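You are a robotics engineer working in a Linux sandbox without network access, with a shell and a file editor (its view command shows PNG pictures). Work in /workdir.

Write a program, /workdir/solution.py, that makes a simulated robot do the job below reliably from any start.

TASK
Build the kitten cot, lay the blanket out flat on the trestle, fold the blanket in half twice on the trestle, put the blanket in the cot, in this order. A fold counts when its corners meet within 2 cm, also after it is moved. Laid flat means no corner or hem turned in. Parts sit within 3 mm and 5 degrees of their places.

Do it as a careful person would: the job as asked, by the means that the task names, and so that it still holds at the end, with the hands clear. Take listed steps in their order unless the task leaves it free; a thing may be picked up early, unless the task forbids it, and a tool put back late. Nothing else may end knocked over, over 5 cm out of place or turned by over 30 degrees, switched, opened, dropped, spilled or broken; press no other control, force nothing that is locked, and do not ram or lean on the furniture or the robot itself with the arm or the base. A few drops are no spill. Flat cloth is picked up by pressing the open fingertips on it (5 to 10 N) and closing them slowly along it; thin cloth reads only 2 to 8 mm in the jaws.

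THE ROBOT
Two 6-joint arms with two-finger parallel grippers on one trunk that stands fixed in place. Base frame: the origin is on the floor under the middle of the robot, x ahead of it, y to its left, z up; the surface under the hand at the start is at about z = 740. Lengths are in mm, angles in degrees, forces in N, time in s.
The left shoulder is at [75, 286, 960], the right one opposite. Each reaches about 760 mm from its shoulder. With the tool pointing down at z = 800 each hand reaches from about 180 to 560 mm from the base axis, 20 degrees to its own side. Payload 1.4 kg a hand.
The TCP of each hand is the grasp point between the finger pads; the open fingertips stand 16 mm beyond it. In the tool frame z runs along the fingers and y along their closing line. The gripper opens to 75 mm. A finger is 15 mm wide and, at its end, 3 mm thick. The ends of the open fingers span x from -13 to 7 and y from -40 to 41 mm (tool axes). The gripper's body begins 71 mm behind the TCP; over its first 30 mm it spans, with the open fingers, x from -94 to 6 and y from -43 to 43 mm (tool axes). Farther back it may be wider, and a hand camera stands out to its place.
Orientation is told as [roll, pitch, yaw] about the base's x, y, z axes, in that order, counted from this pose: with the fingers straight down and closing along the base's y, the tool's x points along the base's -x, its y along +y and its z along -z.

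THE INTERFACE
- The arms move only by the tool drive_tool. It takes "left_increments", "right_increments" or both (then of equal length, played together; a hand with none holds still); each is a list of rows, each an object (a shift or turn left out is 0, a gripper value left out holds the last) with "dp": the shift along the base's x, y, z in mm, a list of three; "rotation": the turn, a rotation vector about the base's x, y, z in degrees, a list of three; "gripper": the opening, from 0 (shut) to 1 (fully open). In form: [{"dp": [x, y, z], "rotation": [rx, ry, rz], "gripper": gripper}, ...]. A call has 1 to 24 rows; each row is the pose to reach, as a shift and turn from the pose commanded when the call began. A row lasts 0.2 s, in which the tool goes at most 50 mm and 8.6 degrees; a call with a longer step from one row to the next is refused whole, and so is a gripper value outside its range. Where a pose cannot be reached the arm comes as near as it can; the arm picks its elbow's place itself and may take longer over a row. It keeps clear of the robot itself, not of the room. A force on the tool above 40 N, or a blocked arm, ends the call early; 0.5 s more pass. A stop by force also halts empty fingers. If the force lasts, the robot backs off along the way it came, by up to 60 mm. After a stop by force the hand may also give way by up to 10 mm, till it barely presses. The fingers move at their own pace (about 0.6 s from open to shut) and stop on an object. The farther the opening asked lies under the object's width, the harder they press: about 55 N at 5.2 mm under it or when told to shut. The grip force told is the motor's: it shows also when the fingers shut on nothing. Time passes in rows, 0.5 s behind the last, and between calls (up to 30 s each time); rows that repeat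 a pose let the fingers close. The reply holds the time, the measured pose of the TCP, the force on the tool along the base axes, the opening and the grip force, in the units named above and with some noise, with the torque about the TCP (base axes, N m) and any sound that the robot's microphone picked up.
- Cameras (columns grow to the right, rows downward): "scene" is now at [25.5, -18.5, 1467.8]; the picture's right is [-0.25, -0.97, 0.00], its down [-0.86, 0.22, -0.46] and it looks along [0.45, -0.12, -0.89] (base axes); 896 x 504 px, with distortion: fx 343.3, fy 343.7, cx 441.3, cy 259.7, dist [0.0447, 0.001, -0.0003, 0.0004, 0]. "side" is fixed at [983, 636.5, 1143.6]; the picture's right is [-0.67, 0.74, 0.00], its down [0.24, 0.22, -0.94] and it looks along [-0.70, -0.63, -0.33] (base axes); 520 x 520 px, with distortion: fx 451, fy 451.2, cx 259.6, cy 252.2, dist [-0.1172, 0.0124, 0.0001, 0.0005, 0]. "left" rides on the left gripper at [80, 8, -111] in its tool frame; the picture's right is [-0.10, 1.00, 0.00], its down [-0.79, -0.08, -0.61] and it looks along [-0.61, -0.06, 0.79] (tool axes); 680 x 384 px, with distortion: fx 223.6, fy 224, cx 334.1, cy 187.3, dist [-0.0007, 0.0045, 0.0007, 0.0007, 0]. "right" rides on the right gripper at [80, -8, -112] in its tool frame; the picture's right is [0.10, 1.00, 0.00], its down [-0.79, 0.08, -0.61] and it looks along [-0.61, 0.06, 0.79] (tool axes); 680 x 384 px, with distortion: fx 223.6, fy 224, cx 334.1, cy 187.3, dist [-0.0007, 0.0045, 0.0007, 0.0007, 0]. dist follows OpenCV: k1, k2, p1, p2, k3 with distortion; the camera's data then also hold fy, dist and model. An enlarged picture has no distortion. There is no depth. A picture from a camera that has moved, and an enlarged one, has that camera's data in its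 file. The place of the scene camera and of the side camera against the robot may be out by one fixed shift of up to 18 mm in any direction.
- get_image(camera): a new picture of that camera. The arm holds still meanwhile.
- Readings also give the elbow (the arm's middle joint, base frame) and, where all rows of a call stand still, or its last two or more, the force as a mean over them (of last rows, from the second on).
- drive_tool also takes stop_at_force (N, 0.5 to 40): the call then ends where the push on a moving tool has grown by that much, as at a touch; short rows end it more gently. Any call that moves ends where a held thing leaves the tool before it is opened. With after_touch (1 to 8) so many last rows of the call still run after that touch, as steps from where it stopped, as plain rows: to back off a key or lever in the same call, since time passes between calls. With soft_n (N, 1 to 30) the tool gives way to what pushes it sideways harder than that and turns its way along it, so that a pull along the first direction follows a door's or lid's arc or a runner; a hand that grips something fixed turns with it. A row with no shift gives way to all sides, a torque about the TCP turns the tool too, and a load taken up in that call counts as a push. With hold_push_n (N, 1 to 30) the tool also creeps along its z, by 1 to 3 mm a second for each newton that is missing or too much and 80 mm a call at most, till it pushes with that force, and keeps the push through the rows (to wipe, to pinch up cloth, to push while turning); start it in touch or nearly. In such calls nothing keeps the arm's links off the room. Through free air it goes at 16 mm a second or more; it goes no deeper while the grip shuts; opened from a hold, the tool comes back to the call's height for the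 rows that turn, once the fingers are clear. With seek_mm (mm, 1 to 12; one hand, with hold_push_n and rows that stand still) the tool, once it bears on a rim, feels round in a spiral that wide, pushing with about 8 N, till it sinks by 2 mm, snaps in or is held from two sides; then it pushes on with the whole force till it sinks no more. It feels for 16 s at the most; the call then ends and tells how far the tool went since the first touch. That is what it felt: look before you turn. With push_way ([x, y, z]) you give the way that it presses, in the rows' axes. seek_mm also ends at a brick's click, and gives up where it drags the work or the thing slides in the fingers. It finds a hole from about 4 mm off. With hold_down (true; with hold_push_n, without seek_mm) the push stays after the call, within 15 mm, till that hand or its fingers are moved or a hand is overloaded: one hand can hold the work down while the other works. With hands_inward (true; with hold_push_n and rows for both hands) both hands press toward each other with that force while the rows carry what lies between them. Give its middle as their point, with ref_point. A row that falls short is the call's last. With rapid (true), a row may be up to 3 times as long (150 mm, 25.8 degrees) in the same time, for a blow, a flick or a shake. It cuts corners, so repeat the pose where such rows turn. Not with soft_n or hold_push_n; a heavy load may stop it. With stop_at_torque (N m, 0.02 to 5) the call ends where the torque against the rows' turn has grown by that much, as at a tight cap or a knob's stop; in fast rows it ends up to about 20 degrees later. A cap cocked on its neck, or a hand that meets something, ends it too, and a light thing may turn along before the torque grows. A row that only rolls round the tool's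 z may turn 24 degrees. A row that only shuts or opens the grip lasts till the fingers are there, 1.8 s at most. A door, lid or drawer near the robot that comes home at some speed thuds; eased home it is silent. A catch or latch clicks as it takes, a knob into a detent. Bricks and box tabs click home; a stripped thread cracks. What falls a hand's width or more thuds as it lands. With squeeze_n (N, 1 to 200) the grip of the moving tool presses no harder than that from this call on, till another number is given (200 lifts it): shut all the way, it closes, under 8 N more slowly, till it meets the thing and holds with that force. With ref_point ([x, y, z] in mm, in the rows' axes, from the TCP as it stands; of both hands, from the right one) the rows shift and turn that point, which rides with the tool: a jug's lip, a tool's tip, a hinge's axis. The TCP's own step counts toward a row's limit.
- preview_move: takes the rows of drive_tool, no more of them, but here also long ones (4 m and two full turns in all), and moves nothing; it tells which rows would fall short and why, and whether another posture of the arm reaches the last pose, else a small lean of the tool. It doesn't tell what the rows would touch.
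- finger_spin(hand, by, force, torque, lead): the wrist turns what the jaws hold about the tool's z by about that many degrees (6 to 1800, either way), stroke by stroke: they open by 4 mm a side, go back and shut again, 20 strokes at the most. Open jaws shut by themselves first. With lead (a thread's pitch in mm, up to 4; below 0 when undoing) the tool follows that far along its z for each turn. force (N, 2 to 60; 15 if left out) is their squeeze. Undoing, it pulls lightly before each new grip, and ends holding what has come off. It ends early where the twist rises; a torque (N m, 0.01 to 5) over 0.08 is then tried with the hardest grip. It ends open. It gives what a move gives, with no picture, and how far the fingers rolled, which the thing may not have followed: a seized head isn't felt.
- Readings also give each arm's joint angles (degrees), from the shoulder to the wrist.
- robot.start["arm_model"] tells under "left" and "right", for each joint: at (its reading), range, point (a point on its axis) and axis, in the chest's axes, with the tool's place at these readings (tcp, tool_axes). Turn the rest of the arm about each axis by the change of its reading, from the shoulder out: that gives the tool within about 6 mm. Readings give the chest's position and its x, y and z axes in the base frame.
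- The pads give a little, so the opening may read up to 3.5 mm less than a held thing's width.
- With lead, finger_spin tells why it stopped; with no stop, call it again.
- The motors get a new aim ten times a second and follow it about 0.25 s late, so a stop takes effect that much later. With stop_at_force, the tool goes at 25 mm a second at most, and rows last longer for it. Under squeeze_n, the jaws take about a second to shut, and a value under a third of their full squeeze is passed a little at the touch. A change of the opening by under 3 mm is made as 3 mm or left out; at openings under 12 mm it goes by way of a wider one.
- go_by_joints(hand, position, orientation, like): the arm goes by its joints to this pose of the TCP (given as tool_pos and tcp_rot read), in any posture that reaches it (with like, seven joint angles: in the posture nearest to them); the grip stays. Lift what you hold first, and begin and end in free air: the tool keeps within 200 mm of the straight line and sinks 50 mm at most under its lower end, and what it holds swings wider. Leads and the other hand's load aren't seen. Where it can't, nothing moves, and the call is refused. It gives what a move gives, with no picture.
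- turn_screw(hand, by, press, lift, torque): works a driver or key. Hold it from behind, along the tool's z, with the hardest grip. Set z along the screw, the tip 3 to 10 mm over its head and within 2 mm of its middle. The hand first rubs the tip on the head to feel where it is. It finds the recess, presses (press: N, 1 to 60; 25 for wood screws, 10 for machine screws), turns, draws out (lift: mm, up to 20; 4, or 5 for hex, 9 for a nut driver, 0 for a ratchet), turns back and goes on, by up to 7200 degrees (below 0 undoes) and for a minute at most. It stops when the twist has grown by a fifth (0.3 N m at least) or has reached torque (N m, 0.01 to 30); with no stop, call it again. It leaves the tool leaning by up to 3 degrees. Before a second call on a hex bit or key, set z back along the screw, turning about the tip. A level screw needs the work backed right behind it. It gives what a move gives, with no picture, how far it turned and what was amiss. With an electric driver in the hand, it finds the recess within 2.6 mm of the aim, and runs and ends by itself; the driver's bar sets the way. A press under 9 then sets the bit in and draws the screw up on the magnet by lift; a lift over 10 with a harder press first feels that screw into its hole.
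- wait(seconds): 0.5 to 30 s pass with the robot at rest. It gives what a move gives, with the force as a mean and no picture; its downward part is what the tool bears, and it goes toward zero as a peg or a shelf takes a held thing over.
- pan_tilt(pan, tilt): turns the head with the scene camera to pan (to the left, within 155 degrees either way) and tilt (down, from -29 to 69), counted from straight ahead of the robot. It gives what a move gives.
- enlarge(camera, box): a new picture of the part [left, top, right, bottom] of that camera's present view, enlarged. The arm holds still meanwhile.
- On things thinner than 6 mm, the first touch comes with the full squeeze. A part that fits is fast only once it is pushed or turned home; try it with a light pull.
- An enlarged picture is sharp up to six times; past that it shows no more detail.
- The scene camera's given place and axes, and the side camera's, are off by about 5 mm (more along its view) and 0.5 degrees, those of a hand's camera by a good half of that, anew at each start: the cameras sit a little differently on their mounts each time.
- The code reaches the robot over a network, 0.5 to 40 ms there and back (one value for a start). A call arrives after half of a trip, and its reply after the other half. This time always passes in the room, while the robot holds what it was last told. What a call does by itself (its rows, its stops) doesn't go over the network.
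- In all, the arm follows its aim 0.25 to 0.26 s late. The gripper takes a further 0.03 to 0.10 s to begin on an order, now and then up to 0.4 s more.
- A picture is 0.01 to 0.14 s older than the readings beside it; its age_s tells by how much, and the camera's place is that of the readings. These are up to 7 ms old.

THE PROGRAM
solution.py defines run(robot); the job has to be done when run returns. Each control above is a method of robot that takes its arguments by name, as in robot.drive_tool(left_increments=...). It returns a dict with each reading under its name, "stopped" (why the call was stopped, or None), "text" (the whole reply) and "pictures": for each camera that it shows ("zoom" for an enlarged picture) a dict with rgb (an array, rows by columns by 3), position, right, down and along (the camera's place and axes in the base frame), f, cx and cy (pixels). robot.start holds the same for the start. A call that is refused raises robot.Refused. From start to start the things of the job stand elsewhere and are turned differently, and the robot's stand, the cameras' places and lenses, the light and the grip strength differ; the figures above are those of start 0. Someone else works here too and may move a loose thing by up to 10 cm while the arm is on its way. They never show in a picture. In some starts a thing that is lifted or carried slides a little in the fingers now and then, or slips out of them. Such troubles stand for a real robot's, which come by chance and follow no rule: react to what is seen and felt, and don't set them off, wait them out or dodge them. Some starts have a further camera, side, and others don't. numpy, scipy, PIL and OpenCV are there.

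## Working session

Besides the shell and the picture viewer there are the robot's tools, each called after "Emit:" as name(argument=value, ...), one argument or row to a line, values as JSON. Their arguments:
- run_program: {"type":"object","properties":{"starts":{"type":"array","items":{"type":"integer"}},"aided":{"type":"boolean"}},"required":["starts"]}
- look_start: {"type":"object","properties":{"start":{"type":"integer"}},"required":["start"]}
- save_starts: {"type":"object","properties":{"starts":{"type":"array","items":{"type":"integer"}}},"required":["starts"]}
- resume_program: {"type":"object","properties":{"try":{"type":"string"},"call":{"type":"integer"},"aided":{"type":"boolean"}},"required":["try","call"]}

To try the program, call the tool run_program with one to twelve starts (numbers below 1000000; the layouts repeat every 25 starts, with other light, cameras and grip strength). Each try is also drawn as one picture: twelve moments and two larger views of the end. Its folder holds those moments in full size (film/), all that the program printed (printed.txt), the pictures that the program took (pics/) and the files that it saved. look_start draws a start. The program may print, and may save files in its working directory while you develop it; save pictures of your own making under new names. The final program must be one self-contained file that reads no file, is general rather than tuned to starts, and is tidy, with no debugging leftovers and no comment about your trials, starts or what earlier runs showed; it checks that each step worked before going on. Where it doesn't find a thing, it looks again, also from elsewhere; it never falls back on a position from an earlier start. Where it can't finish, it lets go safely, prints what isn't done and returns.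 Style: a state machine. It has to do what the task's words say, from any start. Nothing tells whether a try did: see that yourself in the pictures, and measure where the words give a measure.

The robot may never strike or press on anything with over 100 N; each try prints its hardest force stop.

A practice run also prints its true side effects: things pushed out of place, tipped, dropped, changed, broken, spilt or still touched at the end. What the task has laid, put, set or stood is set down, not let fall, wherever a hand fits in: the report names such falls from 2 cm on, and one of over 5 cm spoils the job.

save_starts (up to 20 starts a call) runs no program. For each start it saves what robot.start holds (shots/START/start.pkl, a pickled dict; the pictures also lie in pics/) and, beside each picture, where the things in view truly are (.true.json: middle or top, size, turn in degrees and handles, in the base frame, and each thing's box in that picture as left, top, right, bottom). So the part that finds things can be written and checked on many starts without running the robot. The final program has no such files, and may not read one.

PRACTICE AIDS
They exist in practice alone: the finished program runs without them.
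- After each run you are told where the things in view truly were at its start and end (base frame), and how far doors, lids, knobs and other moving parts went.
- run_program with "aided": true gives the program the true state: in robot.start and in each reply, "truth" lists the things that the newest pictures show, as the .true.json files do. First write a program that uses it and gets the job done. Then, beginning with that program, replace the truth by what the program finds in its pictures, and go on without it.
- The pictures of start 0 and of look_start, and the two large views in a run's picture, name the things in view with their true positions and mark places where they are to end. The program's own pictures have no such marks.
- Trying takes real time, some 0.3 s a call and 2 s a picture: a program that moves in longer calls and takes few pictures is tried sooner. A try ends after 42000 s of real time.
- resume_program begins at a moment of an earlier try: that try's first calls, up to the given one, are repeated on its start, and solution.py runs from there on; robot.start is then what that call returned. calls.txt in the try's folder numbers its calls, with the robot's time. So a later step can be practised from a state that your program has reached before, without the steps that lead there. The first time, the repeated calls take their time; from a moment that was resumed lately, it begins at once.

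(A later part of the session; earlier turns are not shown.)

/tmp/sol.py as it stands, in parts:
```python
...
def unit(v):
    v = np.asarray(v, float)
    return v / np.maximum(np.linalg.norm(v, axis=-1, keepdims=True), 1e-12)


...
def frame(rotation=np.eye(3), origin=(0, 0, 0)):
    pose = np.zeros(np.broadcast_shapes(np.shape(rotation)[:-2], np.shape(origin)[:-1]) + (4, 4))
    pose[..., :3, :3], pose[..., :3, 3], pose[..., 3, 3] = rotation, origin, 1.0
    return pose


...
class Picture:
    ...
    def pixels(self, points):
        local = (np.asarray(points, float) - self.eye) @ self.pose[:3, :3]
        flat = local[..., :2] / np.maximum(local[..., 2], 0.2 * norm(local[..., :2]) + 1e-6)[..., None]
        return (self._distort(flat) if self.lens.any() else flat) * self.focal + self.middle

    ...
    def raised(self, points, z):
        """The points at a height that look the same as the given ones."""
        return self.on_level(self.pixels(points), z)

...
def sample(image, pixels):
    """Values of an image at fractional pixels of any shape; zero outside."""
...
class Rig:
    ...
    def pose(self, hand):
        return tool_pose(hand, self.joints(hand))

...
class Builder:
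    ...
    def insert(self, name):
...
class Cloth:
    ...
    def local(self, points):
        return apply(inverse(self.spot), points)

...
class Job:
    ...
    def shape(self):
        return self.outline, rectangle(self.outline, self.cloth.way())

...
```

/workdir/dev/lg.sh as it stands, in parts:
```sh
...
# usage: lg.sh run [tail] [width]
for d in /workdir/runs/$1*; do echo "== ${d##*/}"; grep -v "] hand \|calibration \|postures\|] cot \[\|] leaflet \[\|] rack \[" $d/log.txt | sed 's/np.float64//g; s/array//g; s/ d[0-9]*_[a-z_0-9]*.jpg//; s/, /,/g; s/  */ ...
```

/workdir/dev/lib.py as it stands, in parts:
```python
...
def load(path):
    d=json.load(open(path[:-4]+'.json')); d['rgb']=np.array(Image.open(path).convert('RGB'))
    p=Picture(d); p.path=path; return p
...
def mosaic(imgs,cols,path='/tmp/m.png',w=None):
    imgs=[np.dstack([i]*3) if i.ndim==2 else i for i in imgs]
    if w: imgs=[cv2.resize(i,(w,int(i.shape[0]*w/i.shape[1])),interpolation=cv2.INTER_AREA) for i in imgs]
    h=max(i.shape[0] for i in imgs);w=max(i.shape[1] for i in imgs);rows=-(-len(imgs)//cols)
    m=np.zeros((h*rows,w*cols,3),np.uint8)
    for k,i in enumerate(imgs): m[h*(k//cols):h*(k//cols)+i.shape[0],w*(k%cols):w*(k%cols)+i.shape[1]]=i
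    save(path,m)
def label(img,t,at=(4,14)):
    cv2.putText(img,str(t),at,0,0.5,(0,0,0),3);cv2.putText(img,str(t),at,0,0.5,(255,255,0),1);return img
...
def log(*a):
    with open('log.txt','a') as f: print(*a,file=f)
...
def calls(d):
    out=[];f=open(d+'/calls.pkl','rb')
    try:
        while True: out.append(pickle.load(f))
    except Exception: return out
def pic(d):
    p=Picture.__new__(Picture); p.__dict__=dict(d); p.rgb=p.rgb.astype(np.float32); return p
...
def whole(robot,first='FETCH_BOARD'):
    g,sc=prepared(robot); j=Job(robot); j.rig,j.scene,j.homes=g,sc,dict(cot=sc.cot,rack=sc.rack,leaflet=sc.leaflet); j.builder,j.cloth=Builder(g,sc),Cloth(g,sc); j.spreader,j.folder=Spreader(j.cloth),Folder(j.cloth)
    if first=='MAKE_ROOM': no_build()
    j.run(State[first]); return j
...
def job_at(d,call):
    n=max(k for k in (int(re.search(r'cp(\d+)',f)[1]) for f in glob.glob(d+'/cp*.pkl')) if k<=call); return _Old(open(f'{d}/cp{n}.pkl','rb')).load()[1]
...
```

```bash
cd /workdir; grep -h eased runs/083_start*/log.txt | sed 's/.*eased//' | tr -s ' ' | tr '\n' ' '; echo; for s in 11 12 14 15 16; do echo $s; grep -E "misfit|STATE (SPREAD|FOLD_ONCE)|taut" runs/083_start$s/log.txt | sed 's/ r=[0-9]*\]//; s/^\[[0-9]* //; s/t=[0-9.]* \(misfit\|taut\)/\1/' | tr -s ' ' | tr '\n' '|' | cut -c1-1000; echo; done
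```

```text
 [ 0.1 3.5 -0. ]   [31.4 -0.5 -0.2]   [-0. 5.1 -0. ]   [23.4 1. 0.4]   [ 0.1 4.4 -0. ]   [37.7 -2.1 0.3]   [ 0. 1.9 -0. ]   [22.1 0.1 0.5]   [-0.1 1.5 0. ]   [32.3 1.9 -0.4]   [ 0.3 15.4 0. ]   [32.3 -1.9 -0.6]   [ 0.2 5.8 -0. ]   [ 0.2 14.6 -0.1]   [29.2 -0.1 -0.6]   [ 0.2 11. -0.1]   [31.2 -0.1 -0.3]   [-0.1 0.6 0. ]   [35.8 4.5 0.2]   [0. 0. 0.]   [40.3 -2. 0.2]   [ 0.1 5. -0. ]   [0. 0. 0.]   [0.2 7.2 0. ]   [31.3 -0.4 0.2]   [-0.1 1.8 -0. ]   [0. 0. 0.]   [38.4 0.3 -0.1]  
11
t=19.5 STATE SPREAD |taut 430.00 406.00 |taut 589.73 553.28 |taut 540.12 497.44 |t=162.2 STATE SPREAD |taut 502.33 476.54 |misfit [394.7 518.4 397.9 521.3] 9.99 [9.1 1.6 2.5 7.4] |t=198.2 STATE FOLD_ONCE |misfit [195.4 523.7 198.8 522.3] 7.33 [3.2 2.6 1.1 2.8] |misfit [206.5 269.8 204.4 253.5] 5.88 [1.5 6.1 1. 5.4] |misfit [206.6 269.8 203.9 253.7] 6.05 [0.8 5.8 0.5 5.7] |t=358.5 STATE SPREAD |taut 507.93 473.22 |taut 613.42 574.98 |taut 563.21 540.21 |taut 507.30 484.89 |t=540.4 STATE SPREAD |taut 548.74 526.70 |taut 505.92 474.99 |t=610.1 STATE SPREAD |taut 513.47 486.20 |misfit [342.3 519.3 347.9 516.9] 8.47 [5.2 5.2 4.5 3.7] |t=650.6 STATE SPREAD |taut 498.45 466.21 |misfit [395.5 514.5 393.7 514.8] 7.34 [4. 4.3 1.3 8.2] |t=685.3 STATE FOLD_ONCE |misfit [195.7 528.1 195. 524.1] 13.22 [ 2.8 5.9 13.5 0.7] |misfit [194.9 283.3 211.5 247. ] 20.96 [ 0.9 4.7 27.3 7.6] |misfit [194.5 283.6 211.4 248. ] 21.02 [ 0.4 4.9 27.1 7.3] |

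12
t=20.3 STATE SPREAD |taut 640.23 613.42 |taut 491.20 468.54 |taut 558.52 523.09 |taut 390.00 349.71 |taut 682.25 662.29 |taut 535.61 491.07 |misfit [341.9 521. 362.9 496. ] 16.17 [10.1 0.7 1.3 10.5] |t=273.5 STATE SPREAD |taut 515.20 486.85 |misfit [317.2 521.2 354. 513.5] 12.93 [2.5 3.9 3.4 0.8] |t=311.6 STATE SPREAD |taut 506.25 481.30 |misfit [392.7 519.8 371.6 513.8] 14.72 [ 3.8 1. 1.6 11.5] |t=344.3 STATE SPREAD |taut 508.55 477.20 |misfit [346.4 516.9 364.5 517.4] 19.90 [4.6 2.1 2.1 4.6] |t=378.6 STATE SPREAD |taut 507.63 477.30 |misfit [386.4 519.1 397.4 517.6] 9.34 [6.6 2. 3.2 4.5] |t=416.0 STATE FOLD_ONCE |misfit [196.4 535.2 198.1 517.3] 8.76 [ 2.4 11. 2.8 8.6] |misfit [198.8 273.8 213.9 250.8] 5.21 [1.4 3.6 7.7 6.1] |misfit [198.8 273.9 214.1 251.3] 5.33 [1.5 3.2 8. 6.3] |t=577.4 STATE SPREAD |taut 350.00 306.96 |taut 470.00 440.43 |taut 587.35 557.83 |taut 530.54 491.73 |misfit [308.8 501. 396.2 489.3] 20.21 [1.2 0.1 2.2 6.2] |

14
t=34.1 STATE SPREAD |taut 607.41 580.33 |taut 513.10 470.61 |taut 590.72 555.27 |taut 531.24 486.20 |taut 655.65 637.07 |taut 492.91 467.05 |misfit [392.7 516. 318.5 490.6] 16.54 [12.1 1.9 3.3 4. ] |t=278.9 STATE SPREAD |taut 501.46 474.49 |misfit [380.9 528.5 372.1 514. ] 14.75 [7.4 1.9 2.1 2.7] |t=317.8 STATE SPREAD |taut 499.71 477.66 |misfit [385.6 520.5 389.4 513.9] 13.67 [4.9 4. 3. 2.6] |t=355.7 STATE FOLD_ONCE |misfit [196.4 534. 199. 514. ] 11.05 [3.1 6.6 1.1 4.2] |misfit [197.5 273.2 209. 257.3] 8.57 [3.1 7.9 3.3 6.2] |misfit [197.9 273.4 209. 257.7] 8.40 [3.1 8.3 3.2 6.1] |t=510.7 STATE SPREAD |taut 478.67 456.61 |taut 595.52 565.74 |taut 527.60 496.98 |taut 607.53 581.02 |taut 492.13 468.52 |taut 670.00 666.26 |taut 681.41 676.32 |

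15
t=37.0 STATE SPREAD |taut 470.00 438.83 |t=161.8 STATE SPREAD |taut 663.78 630.15 |taut 508.64 466.06 |misfit [325.8 518.5 351.1 507.7] 10.39 [8.3 1.5 4.5 1.8] |t=256.4 STATE SPREAD |taut 510.88 488.17 |misfit [368.5 523. 356.6 522. ] 6.75 [2.6 0.9 2.9 7. ] |t=294.3 STATE SPREAD |taut 519.33 487.14 |misfit [350.6 521.1 338.9 512.9] 13.93 [1.8 6.3 2.4 7.3] |t=328.5 STATE SPREAD |taut 501.44 471.91 |misfit [393.2 513. 391.5 516. ] 7.83 [10.9 1.1 1.1 1. ] |t=366.3 STATE FOLD_ONCE |misfit [197.8 526.5 193.8 522.8] 9.45 [4. 4.4 8.2 1.2] |misfit [200.1 270.1 204.9 251.8] 11.31 [2. 4.1 2.6 4.5] |misfit [200.1 270.4 205. 252.1] 11.59 [1.4 4.3 2.7 4.7] |t=546.9 STATE SPREAD |t=552.7 STATE SPREAD |t=557.7 STATE SPREAD |t=562.6 STATE SPREAD |t=567.6 STATE SPREAD |t=572.5 STATE SPREAD |t=577.5 STATE SPREAD |t=582.4 STATE SPREAD |t=587.4 STATE SPREAD |t=592.3 STATE SPREAD |t=597.3 STATE SPREAD |t=602.2 STATE SPREAD |t=607.2 STATE SPREAD |t=612.1 STATE SPREAD |t=617.0 STATE SPREAD |t=622.0 STATE SPR

16
t=48.9 STATE SPREAD |taut 571.53 543.13 |taut 565.85 519.76 |taut 613.68 575.86 |taut 529.27 491.31 |t=209.8 STATE SPREAD |taut 498.68 474.12 |misfit [336.7 491.4 392.5 511.5] 56.64 [49.8 1.2 2.8 4.8] |t=248.0 STATE SPREAD |taut 497.22 470.86 |misfit [393.4 513.7 393.5 514.2] 13.25 [0.6 2.7 2.9 7.3] |t=284.9 STATE FOLD_ONCE |misfit [199.5 518.3 191.7 522. ] 9.18 [3.6 0.9 9. 0.5] |misfit [210.8 269.8 211.5 256.7] 4.74 [2.6 4.8 4. 6.7] |misfit [210.8 269.9 211.6 256.9] 4.81 [2.4 5. 4. 6.7] |t=456.5 STATE SPREAD |t=465.8 STATE SPREAD |t=474.0 STATE SPREAD |t=478.8 STATE SPREAD |t=486.9 STATE SPREAD |t=494.7 STATE SPREAD |t=499.4 STATE SPREAD |t=507.3 STATE SPREAD |t=515.2 STATE SPREAD |t=519.9 STATE SPREAD |t=527.8 STATE SPREAD |t=535.8 STATE SPREAD |t=540.5 STATE SPREAD |t=548.5 STATE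 SPREAD |t=556.8 STATE SPREAD |t=561.6 STATE SPREAD |t=569.8 STATE SPREAD |t=578.3 STATE SPREAD |t=583.2 STATE SPREAD |t=591.5 STATE SPREAD |t=599.9 STATE SPREAD |t=604.8 STATE SPREAD |t=613.0 STATE SPREAD |
```

```bash
cd /workdir; cat > dev/flats.py <<'E'
# pictures of the blanket after each finished spread round that was rejected
import sys; sys.path.insert(0,'/workdir/dev')
from lib import *
ims=[]
for d in sorted(glob.glob(f'runs/{sys.argv[1]}_start*'),key=lambda d:int(d.split('start')[1])):
    P_=re.split(r'STATE ',open(d+'/log.txt').read())
    for a,b,c in zip(P_,P_[1:],P_[2:]):
        if a.startswith('SPREAD') and 'TROUBLE' not in a and c.startswith('SPREAD') and (a.count('taut')==1 and a.count('pinched')==1)==(sys.argv[2]=='e'):
            i=np.array(Image.open(d+'/'+re.search(r'd\d+_blanket.jpg',b)[0])); ims.append(label(cv2.resize(i,(330,i.shape[0]*330//i.shape[1]),interpolation=cv2.INTER_AREA),d.split('start')[1]+' '+re.findall(r'taut \S+ (\d+)',a)[-1]))
mosaic(ims,4)
E
python3 dev/flats.py 083 e
```

```text
Traceback (most recent call last):
  File "/workdir/dev/flats.py", line 10, in <module>
    mosaic(ims,4)
    ~~~~~~^^^^^^^
  File "/workdir/dev/lib.py", line 13, in mosaic
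    h=max(i.shape[0] for i in imgs);w=max(i.shape[1] for i in imgs);rows=-(-len(imgs)//cols)
ValueError: max() iterable argument is empty
```

View /tmp/m.png

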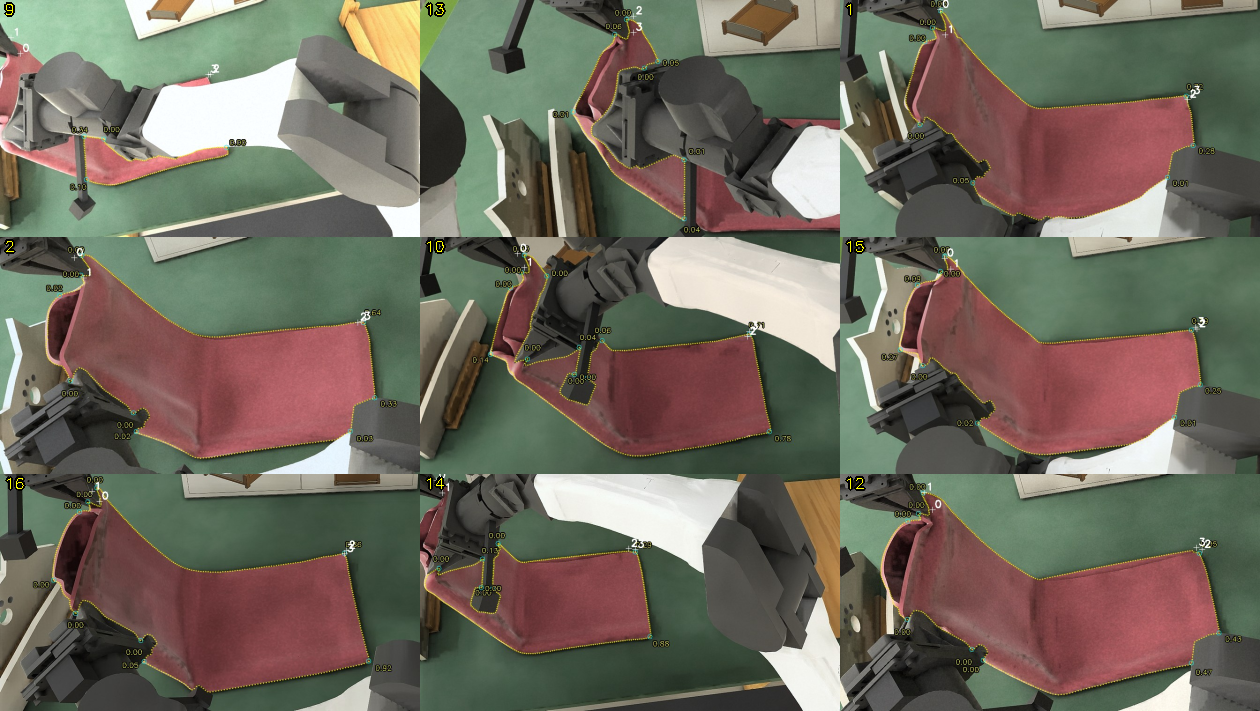

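```bash
cd /workdir; sed -i "s/a.count('pinched')/a.count('] pinched')/" dev/flats.py; python3 dev/flats.py 083 e && cat dev/lays.py | head -30; grep -h "spot" runs/083_start{11,12,14,15,16}/log.txt | cut -c1-100 | awk 'NR%2==0'
```

```text
import sys; sys.path.insert(0,'/workdir/dev')
from lib import *
for d in [d for r in sys.argv[1:] for d in sorted(glob.glob(f'runs/{r}_start*'))]:
    L=open(d+'/log.txt').read().split('\n'); j=None; S=None
    for i,l in enumerate(L):
        if ' slack ' in l:
            n=int(l[1:].split()[0])
            if j is None:
                j=job_at(d,n); c=j.cloth; room=max(f for f in range(-30,200,2) if f<0 or j.scene.room(apply(c.spot,HEM[HEM[:,0]>150]+f*EX)).min()>0 and j.scene.room(apply(c.spot,HEM[HEM[:,0]>150]+f*EX/2)).min()>0); print(d,'spot',c.spot[:2,3],round(c.way()),'run_up',c.run_up,'room',room)
            laid=next(x for x in L[i::-1] if ' laid ' in x); taut=next(x for x in L[i::-1] if ' taut ' in x); b=next(x for x in L[i::-1] if ' blanket ' in x)
            C=c.local(np.array(eval(re.search(r'TRUE (\[\[.*\]\])',b)[1]))); C=C[np.argsort(-C[:,0])]
            nxt=next((x for x in L[i+1:] if ' misfit ' in x or ' taut ' in x),'')
            print('   span',taut.split()[-1][:3],'hem',re.search(r'\] ([\d.]+) \[arr',laid)[1][:3],'got',re.findall(r'array\(\[ *(-?\d+),',laid)[2:],'far',C[:2,0].astype(int),'near',C[2:,0].astype(int),l.split('] ')[1],nxt.split('misfit')[1] if 'misfit' in nxt else '')
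[10 t=19.5 r=23] spot [464.9 -22.2 740. ] 0.60 36.88 55 
[183 t=358.5 r=1716] spot [464.9 -22.2 740. ] 0.60 36.88 55 
[410 t=837.2 r=4107] spot [464.9 -22.2 740. ] 0.60 36.88 55 
[11 t=20.3 r=24] spot [462.  -20.7 740. ] 0.12 37.13 40 
[283 t=577.4 r=2965] spot [462.  -20.7 740. ] 0.12 37.13 40 
[19 t=34.1 r=39] spot [432.9 -58.4 740. ] -0.35 16.98 10 
[244 t=510.7 r=2718] spot [432.9 -58.4 740. ] -0.35 17.00 10 
[17 t=37.0 r=42] spot [461.8 -17.6 740. ] 0.07 36.54 60 
[273 t=546.9 r=2841] spot [461.8 -17.6 740. ] 0.07 36.54 60 
[23 t=48.9 r=58] spot [459.7 -23.6 740. ] 0.45 37.62 40 
[230 t=456.5 r=2408] spot [459.7 -13.6 740. ] 0.45 37.58 40 
```

View /tmp/m.png

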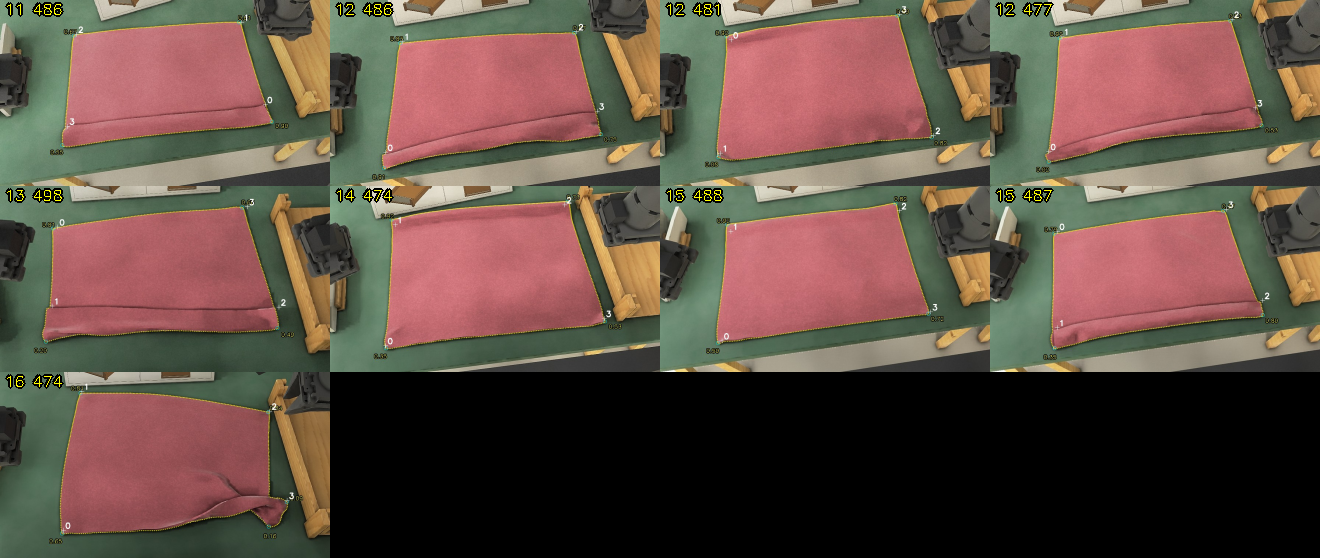

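```bash
cd /workdir; cat > dev/lays.py <<'E'
import sys; sys.path.insert(0,'/workdir/dev')
from lib import *
def told(r,h): return frame(Rotation.from_euler("xyz", r[h + "_tcp_rot"], True).as_matrix() @ DOWN, r[h + "_tool_pos"])
rows=[]
for d in [d for r in sys.argv[1:] for d in sorted(glob.glob(f'runs/{r}_start*'))]:
    P_=re.split(r'STATE ',open(d+'/log.txt').read()); CC={c[0]:c for c in calls(d)}
    for a,b,nx in zip(P_,P_[1:],P_[2:]):
        if a.startswith('SPREAD') and 'TROUBLE' not in a and a.count('taut')==1 and a.count('] pinched')==1:
            m=re.search(r'\[(\d+) t=.*\] laid (.*)',a); n=int(m[1]); j=job_at(d,n); c=j.cloth; n0=int(re.search(r'\[(\d+) t=.*taut',a)[1])
            cs=lambda x:(lambda C:C[np.argsort(-C[:,0])])(c.local(np.array(eval(re.search(r'TRUE (\[\[.*\]\])',x)[1]))))
            C=cs(b); mf=re.search(r'misfit \[ *(\d+)\S* +\S+ +(\d+)',b); r=CC[n0+1][3]; j.rig.reading=r
            rows.append((int(re.search(r'taut \S+ (\d+)',a)[1]),d.split('start')[1],'hem',re.search(r'\] ([\d.]+) \[arr',m[2])[1][:3],'plan',[eval(x) for x in re.findall(r'array\((\[[^]]*\])',m[2])[2:]][0][::2],'got',[c.local(tip(j.rig.pose(h))).astype(int).tolist()[::2] for h in HANDS],'far',C[:2,0].astype(int),'near',C[2:,0].astype(int),mf and mf.groups(),'OK' if nx.startswith('FOLD') else '--'))
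for r in sorted(rows,key=lambda r:r[0]): print(*r)
E
python3 dev/lays.py 083
```

```text
466 11 hem 250 plan [250, 389] got [[247, 380], [246, 379]] far [190 167] near [-203 -226] ('395', '393') OK
470 16 hem 235 plan [235, 392] got [[231, 381], [234, 380]] far [203 165] near [-191 -222] ('393', '393') OK
471 15 hem 255 plan [254, 392] got [[249, 382], [252, 380]] far [219 205] near [-174 -180] ('393', '391') OK
474 14 hem 205 plan [204, 393] got [[200, 382], [203, 387]] far [176 161] near [-181 -181] ('380', '372') --
474 16 hem 235 plan [235, 393] got [[231, 385], [231, 383]] far [208 116] near [-136 -183] ('336', '392') --
476 11 hem 250 plan [249, 394] got [[245, 385], [248, 385]] far [218 189] near [-174 -200] ('394', '397') OK
476 13 hem 230 plan [229, 394] got [[226, 384], [227, 385]] far [197 176] near [-193 -216] ('393', '392') OK
476 7 hem 255 plan [255, 394] got [[250, 387], [252, 386]] far [208 198] near [-181 -189] ('389', '387') OK
477 12 hem 235 plan [235, 395] got [[235, 386], [232, 387]] far [180 175] near [-125 -170] ('346', '364') --
477 12 hem 235 plan [234, 395] got [[232, 385], [230, 386]] far [189 173] near [-196 -219] ('386', '397') OK
477 13 hem 230 plan [230, 395] got [[227, 384], [227, 386]] far [200 163] near [-184 -228] ('393', '387') OK
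477 14 hem 205 plan [205, 395] got [[200, 386], [202, 383]] far [189 180] near [-186 -196] ('385', '389') OK
478 9 hem 220 plan [219, 395] got [[216, 388], [217, 385]] far [200 178] near [-194 -213] ('395', '382') OK
479 5 hem 255 plan [254, 396] got [[253, 387], [251, 386]] far [199 189] near [-192 -194] ('395', '387') OK
481 12 hem 235 plan [235, 397] got [[232, 388], [230, 386]] far [196 167] near [-174 -195] ('392', '371') --
482 2 hem 255 plan [255, 397] got [[253, 390], [250, 387]] far [203 189] near [-188 -191] ('395', '382') OK
486 11 hem 250 plan [249, 399] got [[246, 389], [247, 388]] far [194 166] near [-104 -124] ('342', '347') --
486 12 hem 235 plan [235, 399] got [[232, 393], [234, 392]] far [161 125] near [-134 -166] ('317', '354') --
487 15 hem 255 plan [254, 399] got [[251, 385], [252, 390]] far [166 146] near [-146 -146] ('350', '338') --
488 15 hem 255 plan [255, 400] got [[251, 387], [253, 389]] far [159 150] near [-174 -175] ('368', '356') --
490 1 hem 240 plan [240, 401] got [[236, 394], [237, 390]] far [213 204] near [-181 -188] ('391', '394') OK
498 13 hem 230 plan [229, 405] got [[229, 396], [228, 396]] far [186 132] near [ -97 -124] ('352', '300') --
```

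```bash
cd /workdir; cat > dev/whole.py <<'E'
# usage: whole.py run tag cols width
import sys; sys.path.insert(0,'/workdir/dev')
from lib import *
ims=[]
for d in sorted(glob.glob(f'runs/{sys.argv[1]}_start*'),key=lambda d:int(d.split('start')[1])):
  for f in sorted(glob.glob(d+'/z*.pkl')):
    tag,ps,R,C=pickle.load(open(f,'rb'))
    if tag in sys.argv[2].split(','):
        p=pic(ps[0]); u=unit(R[1]+R[0]-R[2]-R[3]); v=np.cross(EZ,u); w=int(sys.argv[4]); W=600 if tag=='1' else 340; g=np.mgrid[140:-140:1j*(280*w//W),-W/2:W/2:1j*w]
        z={'COT':785,'2':756,'1':748}[tag]; m=p.raised(R.mean(0),z)
        ims.append(label(np.clip(sample(cv2.GaussianBlur(p.rgb,(0,0),.8),p.pixels(m+g[0][...,None]*v+g[1][...,None]*u)),0,255).astype(np.uint8),d.split('start')[1]+' '+tag))
mosaic(ims,int(sys.argv[3]))
E
python3 dev/whole.py 083 2,COT 5 270
```

```text
(no output)
```

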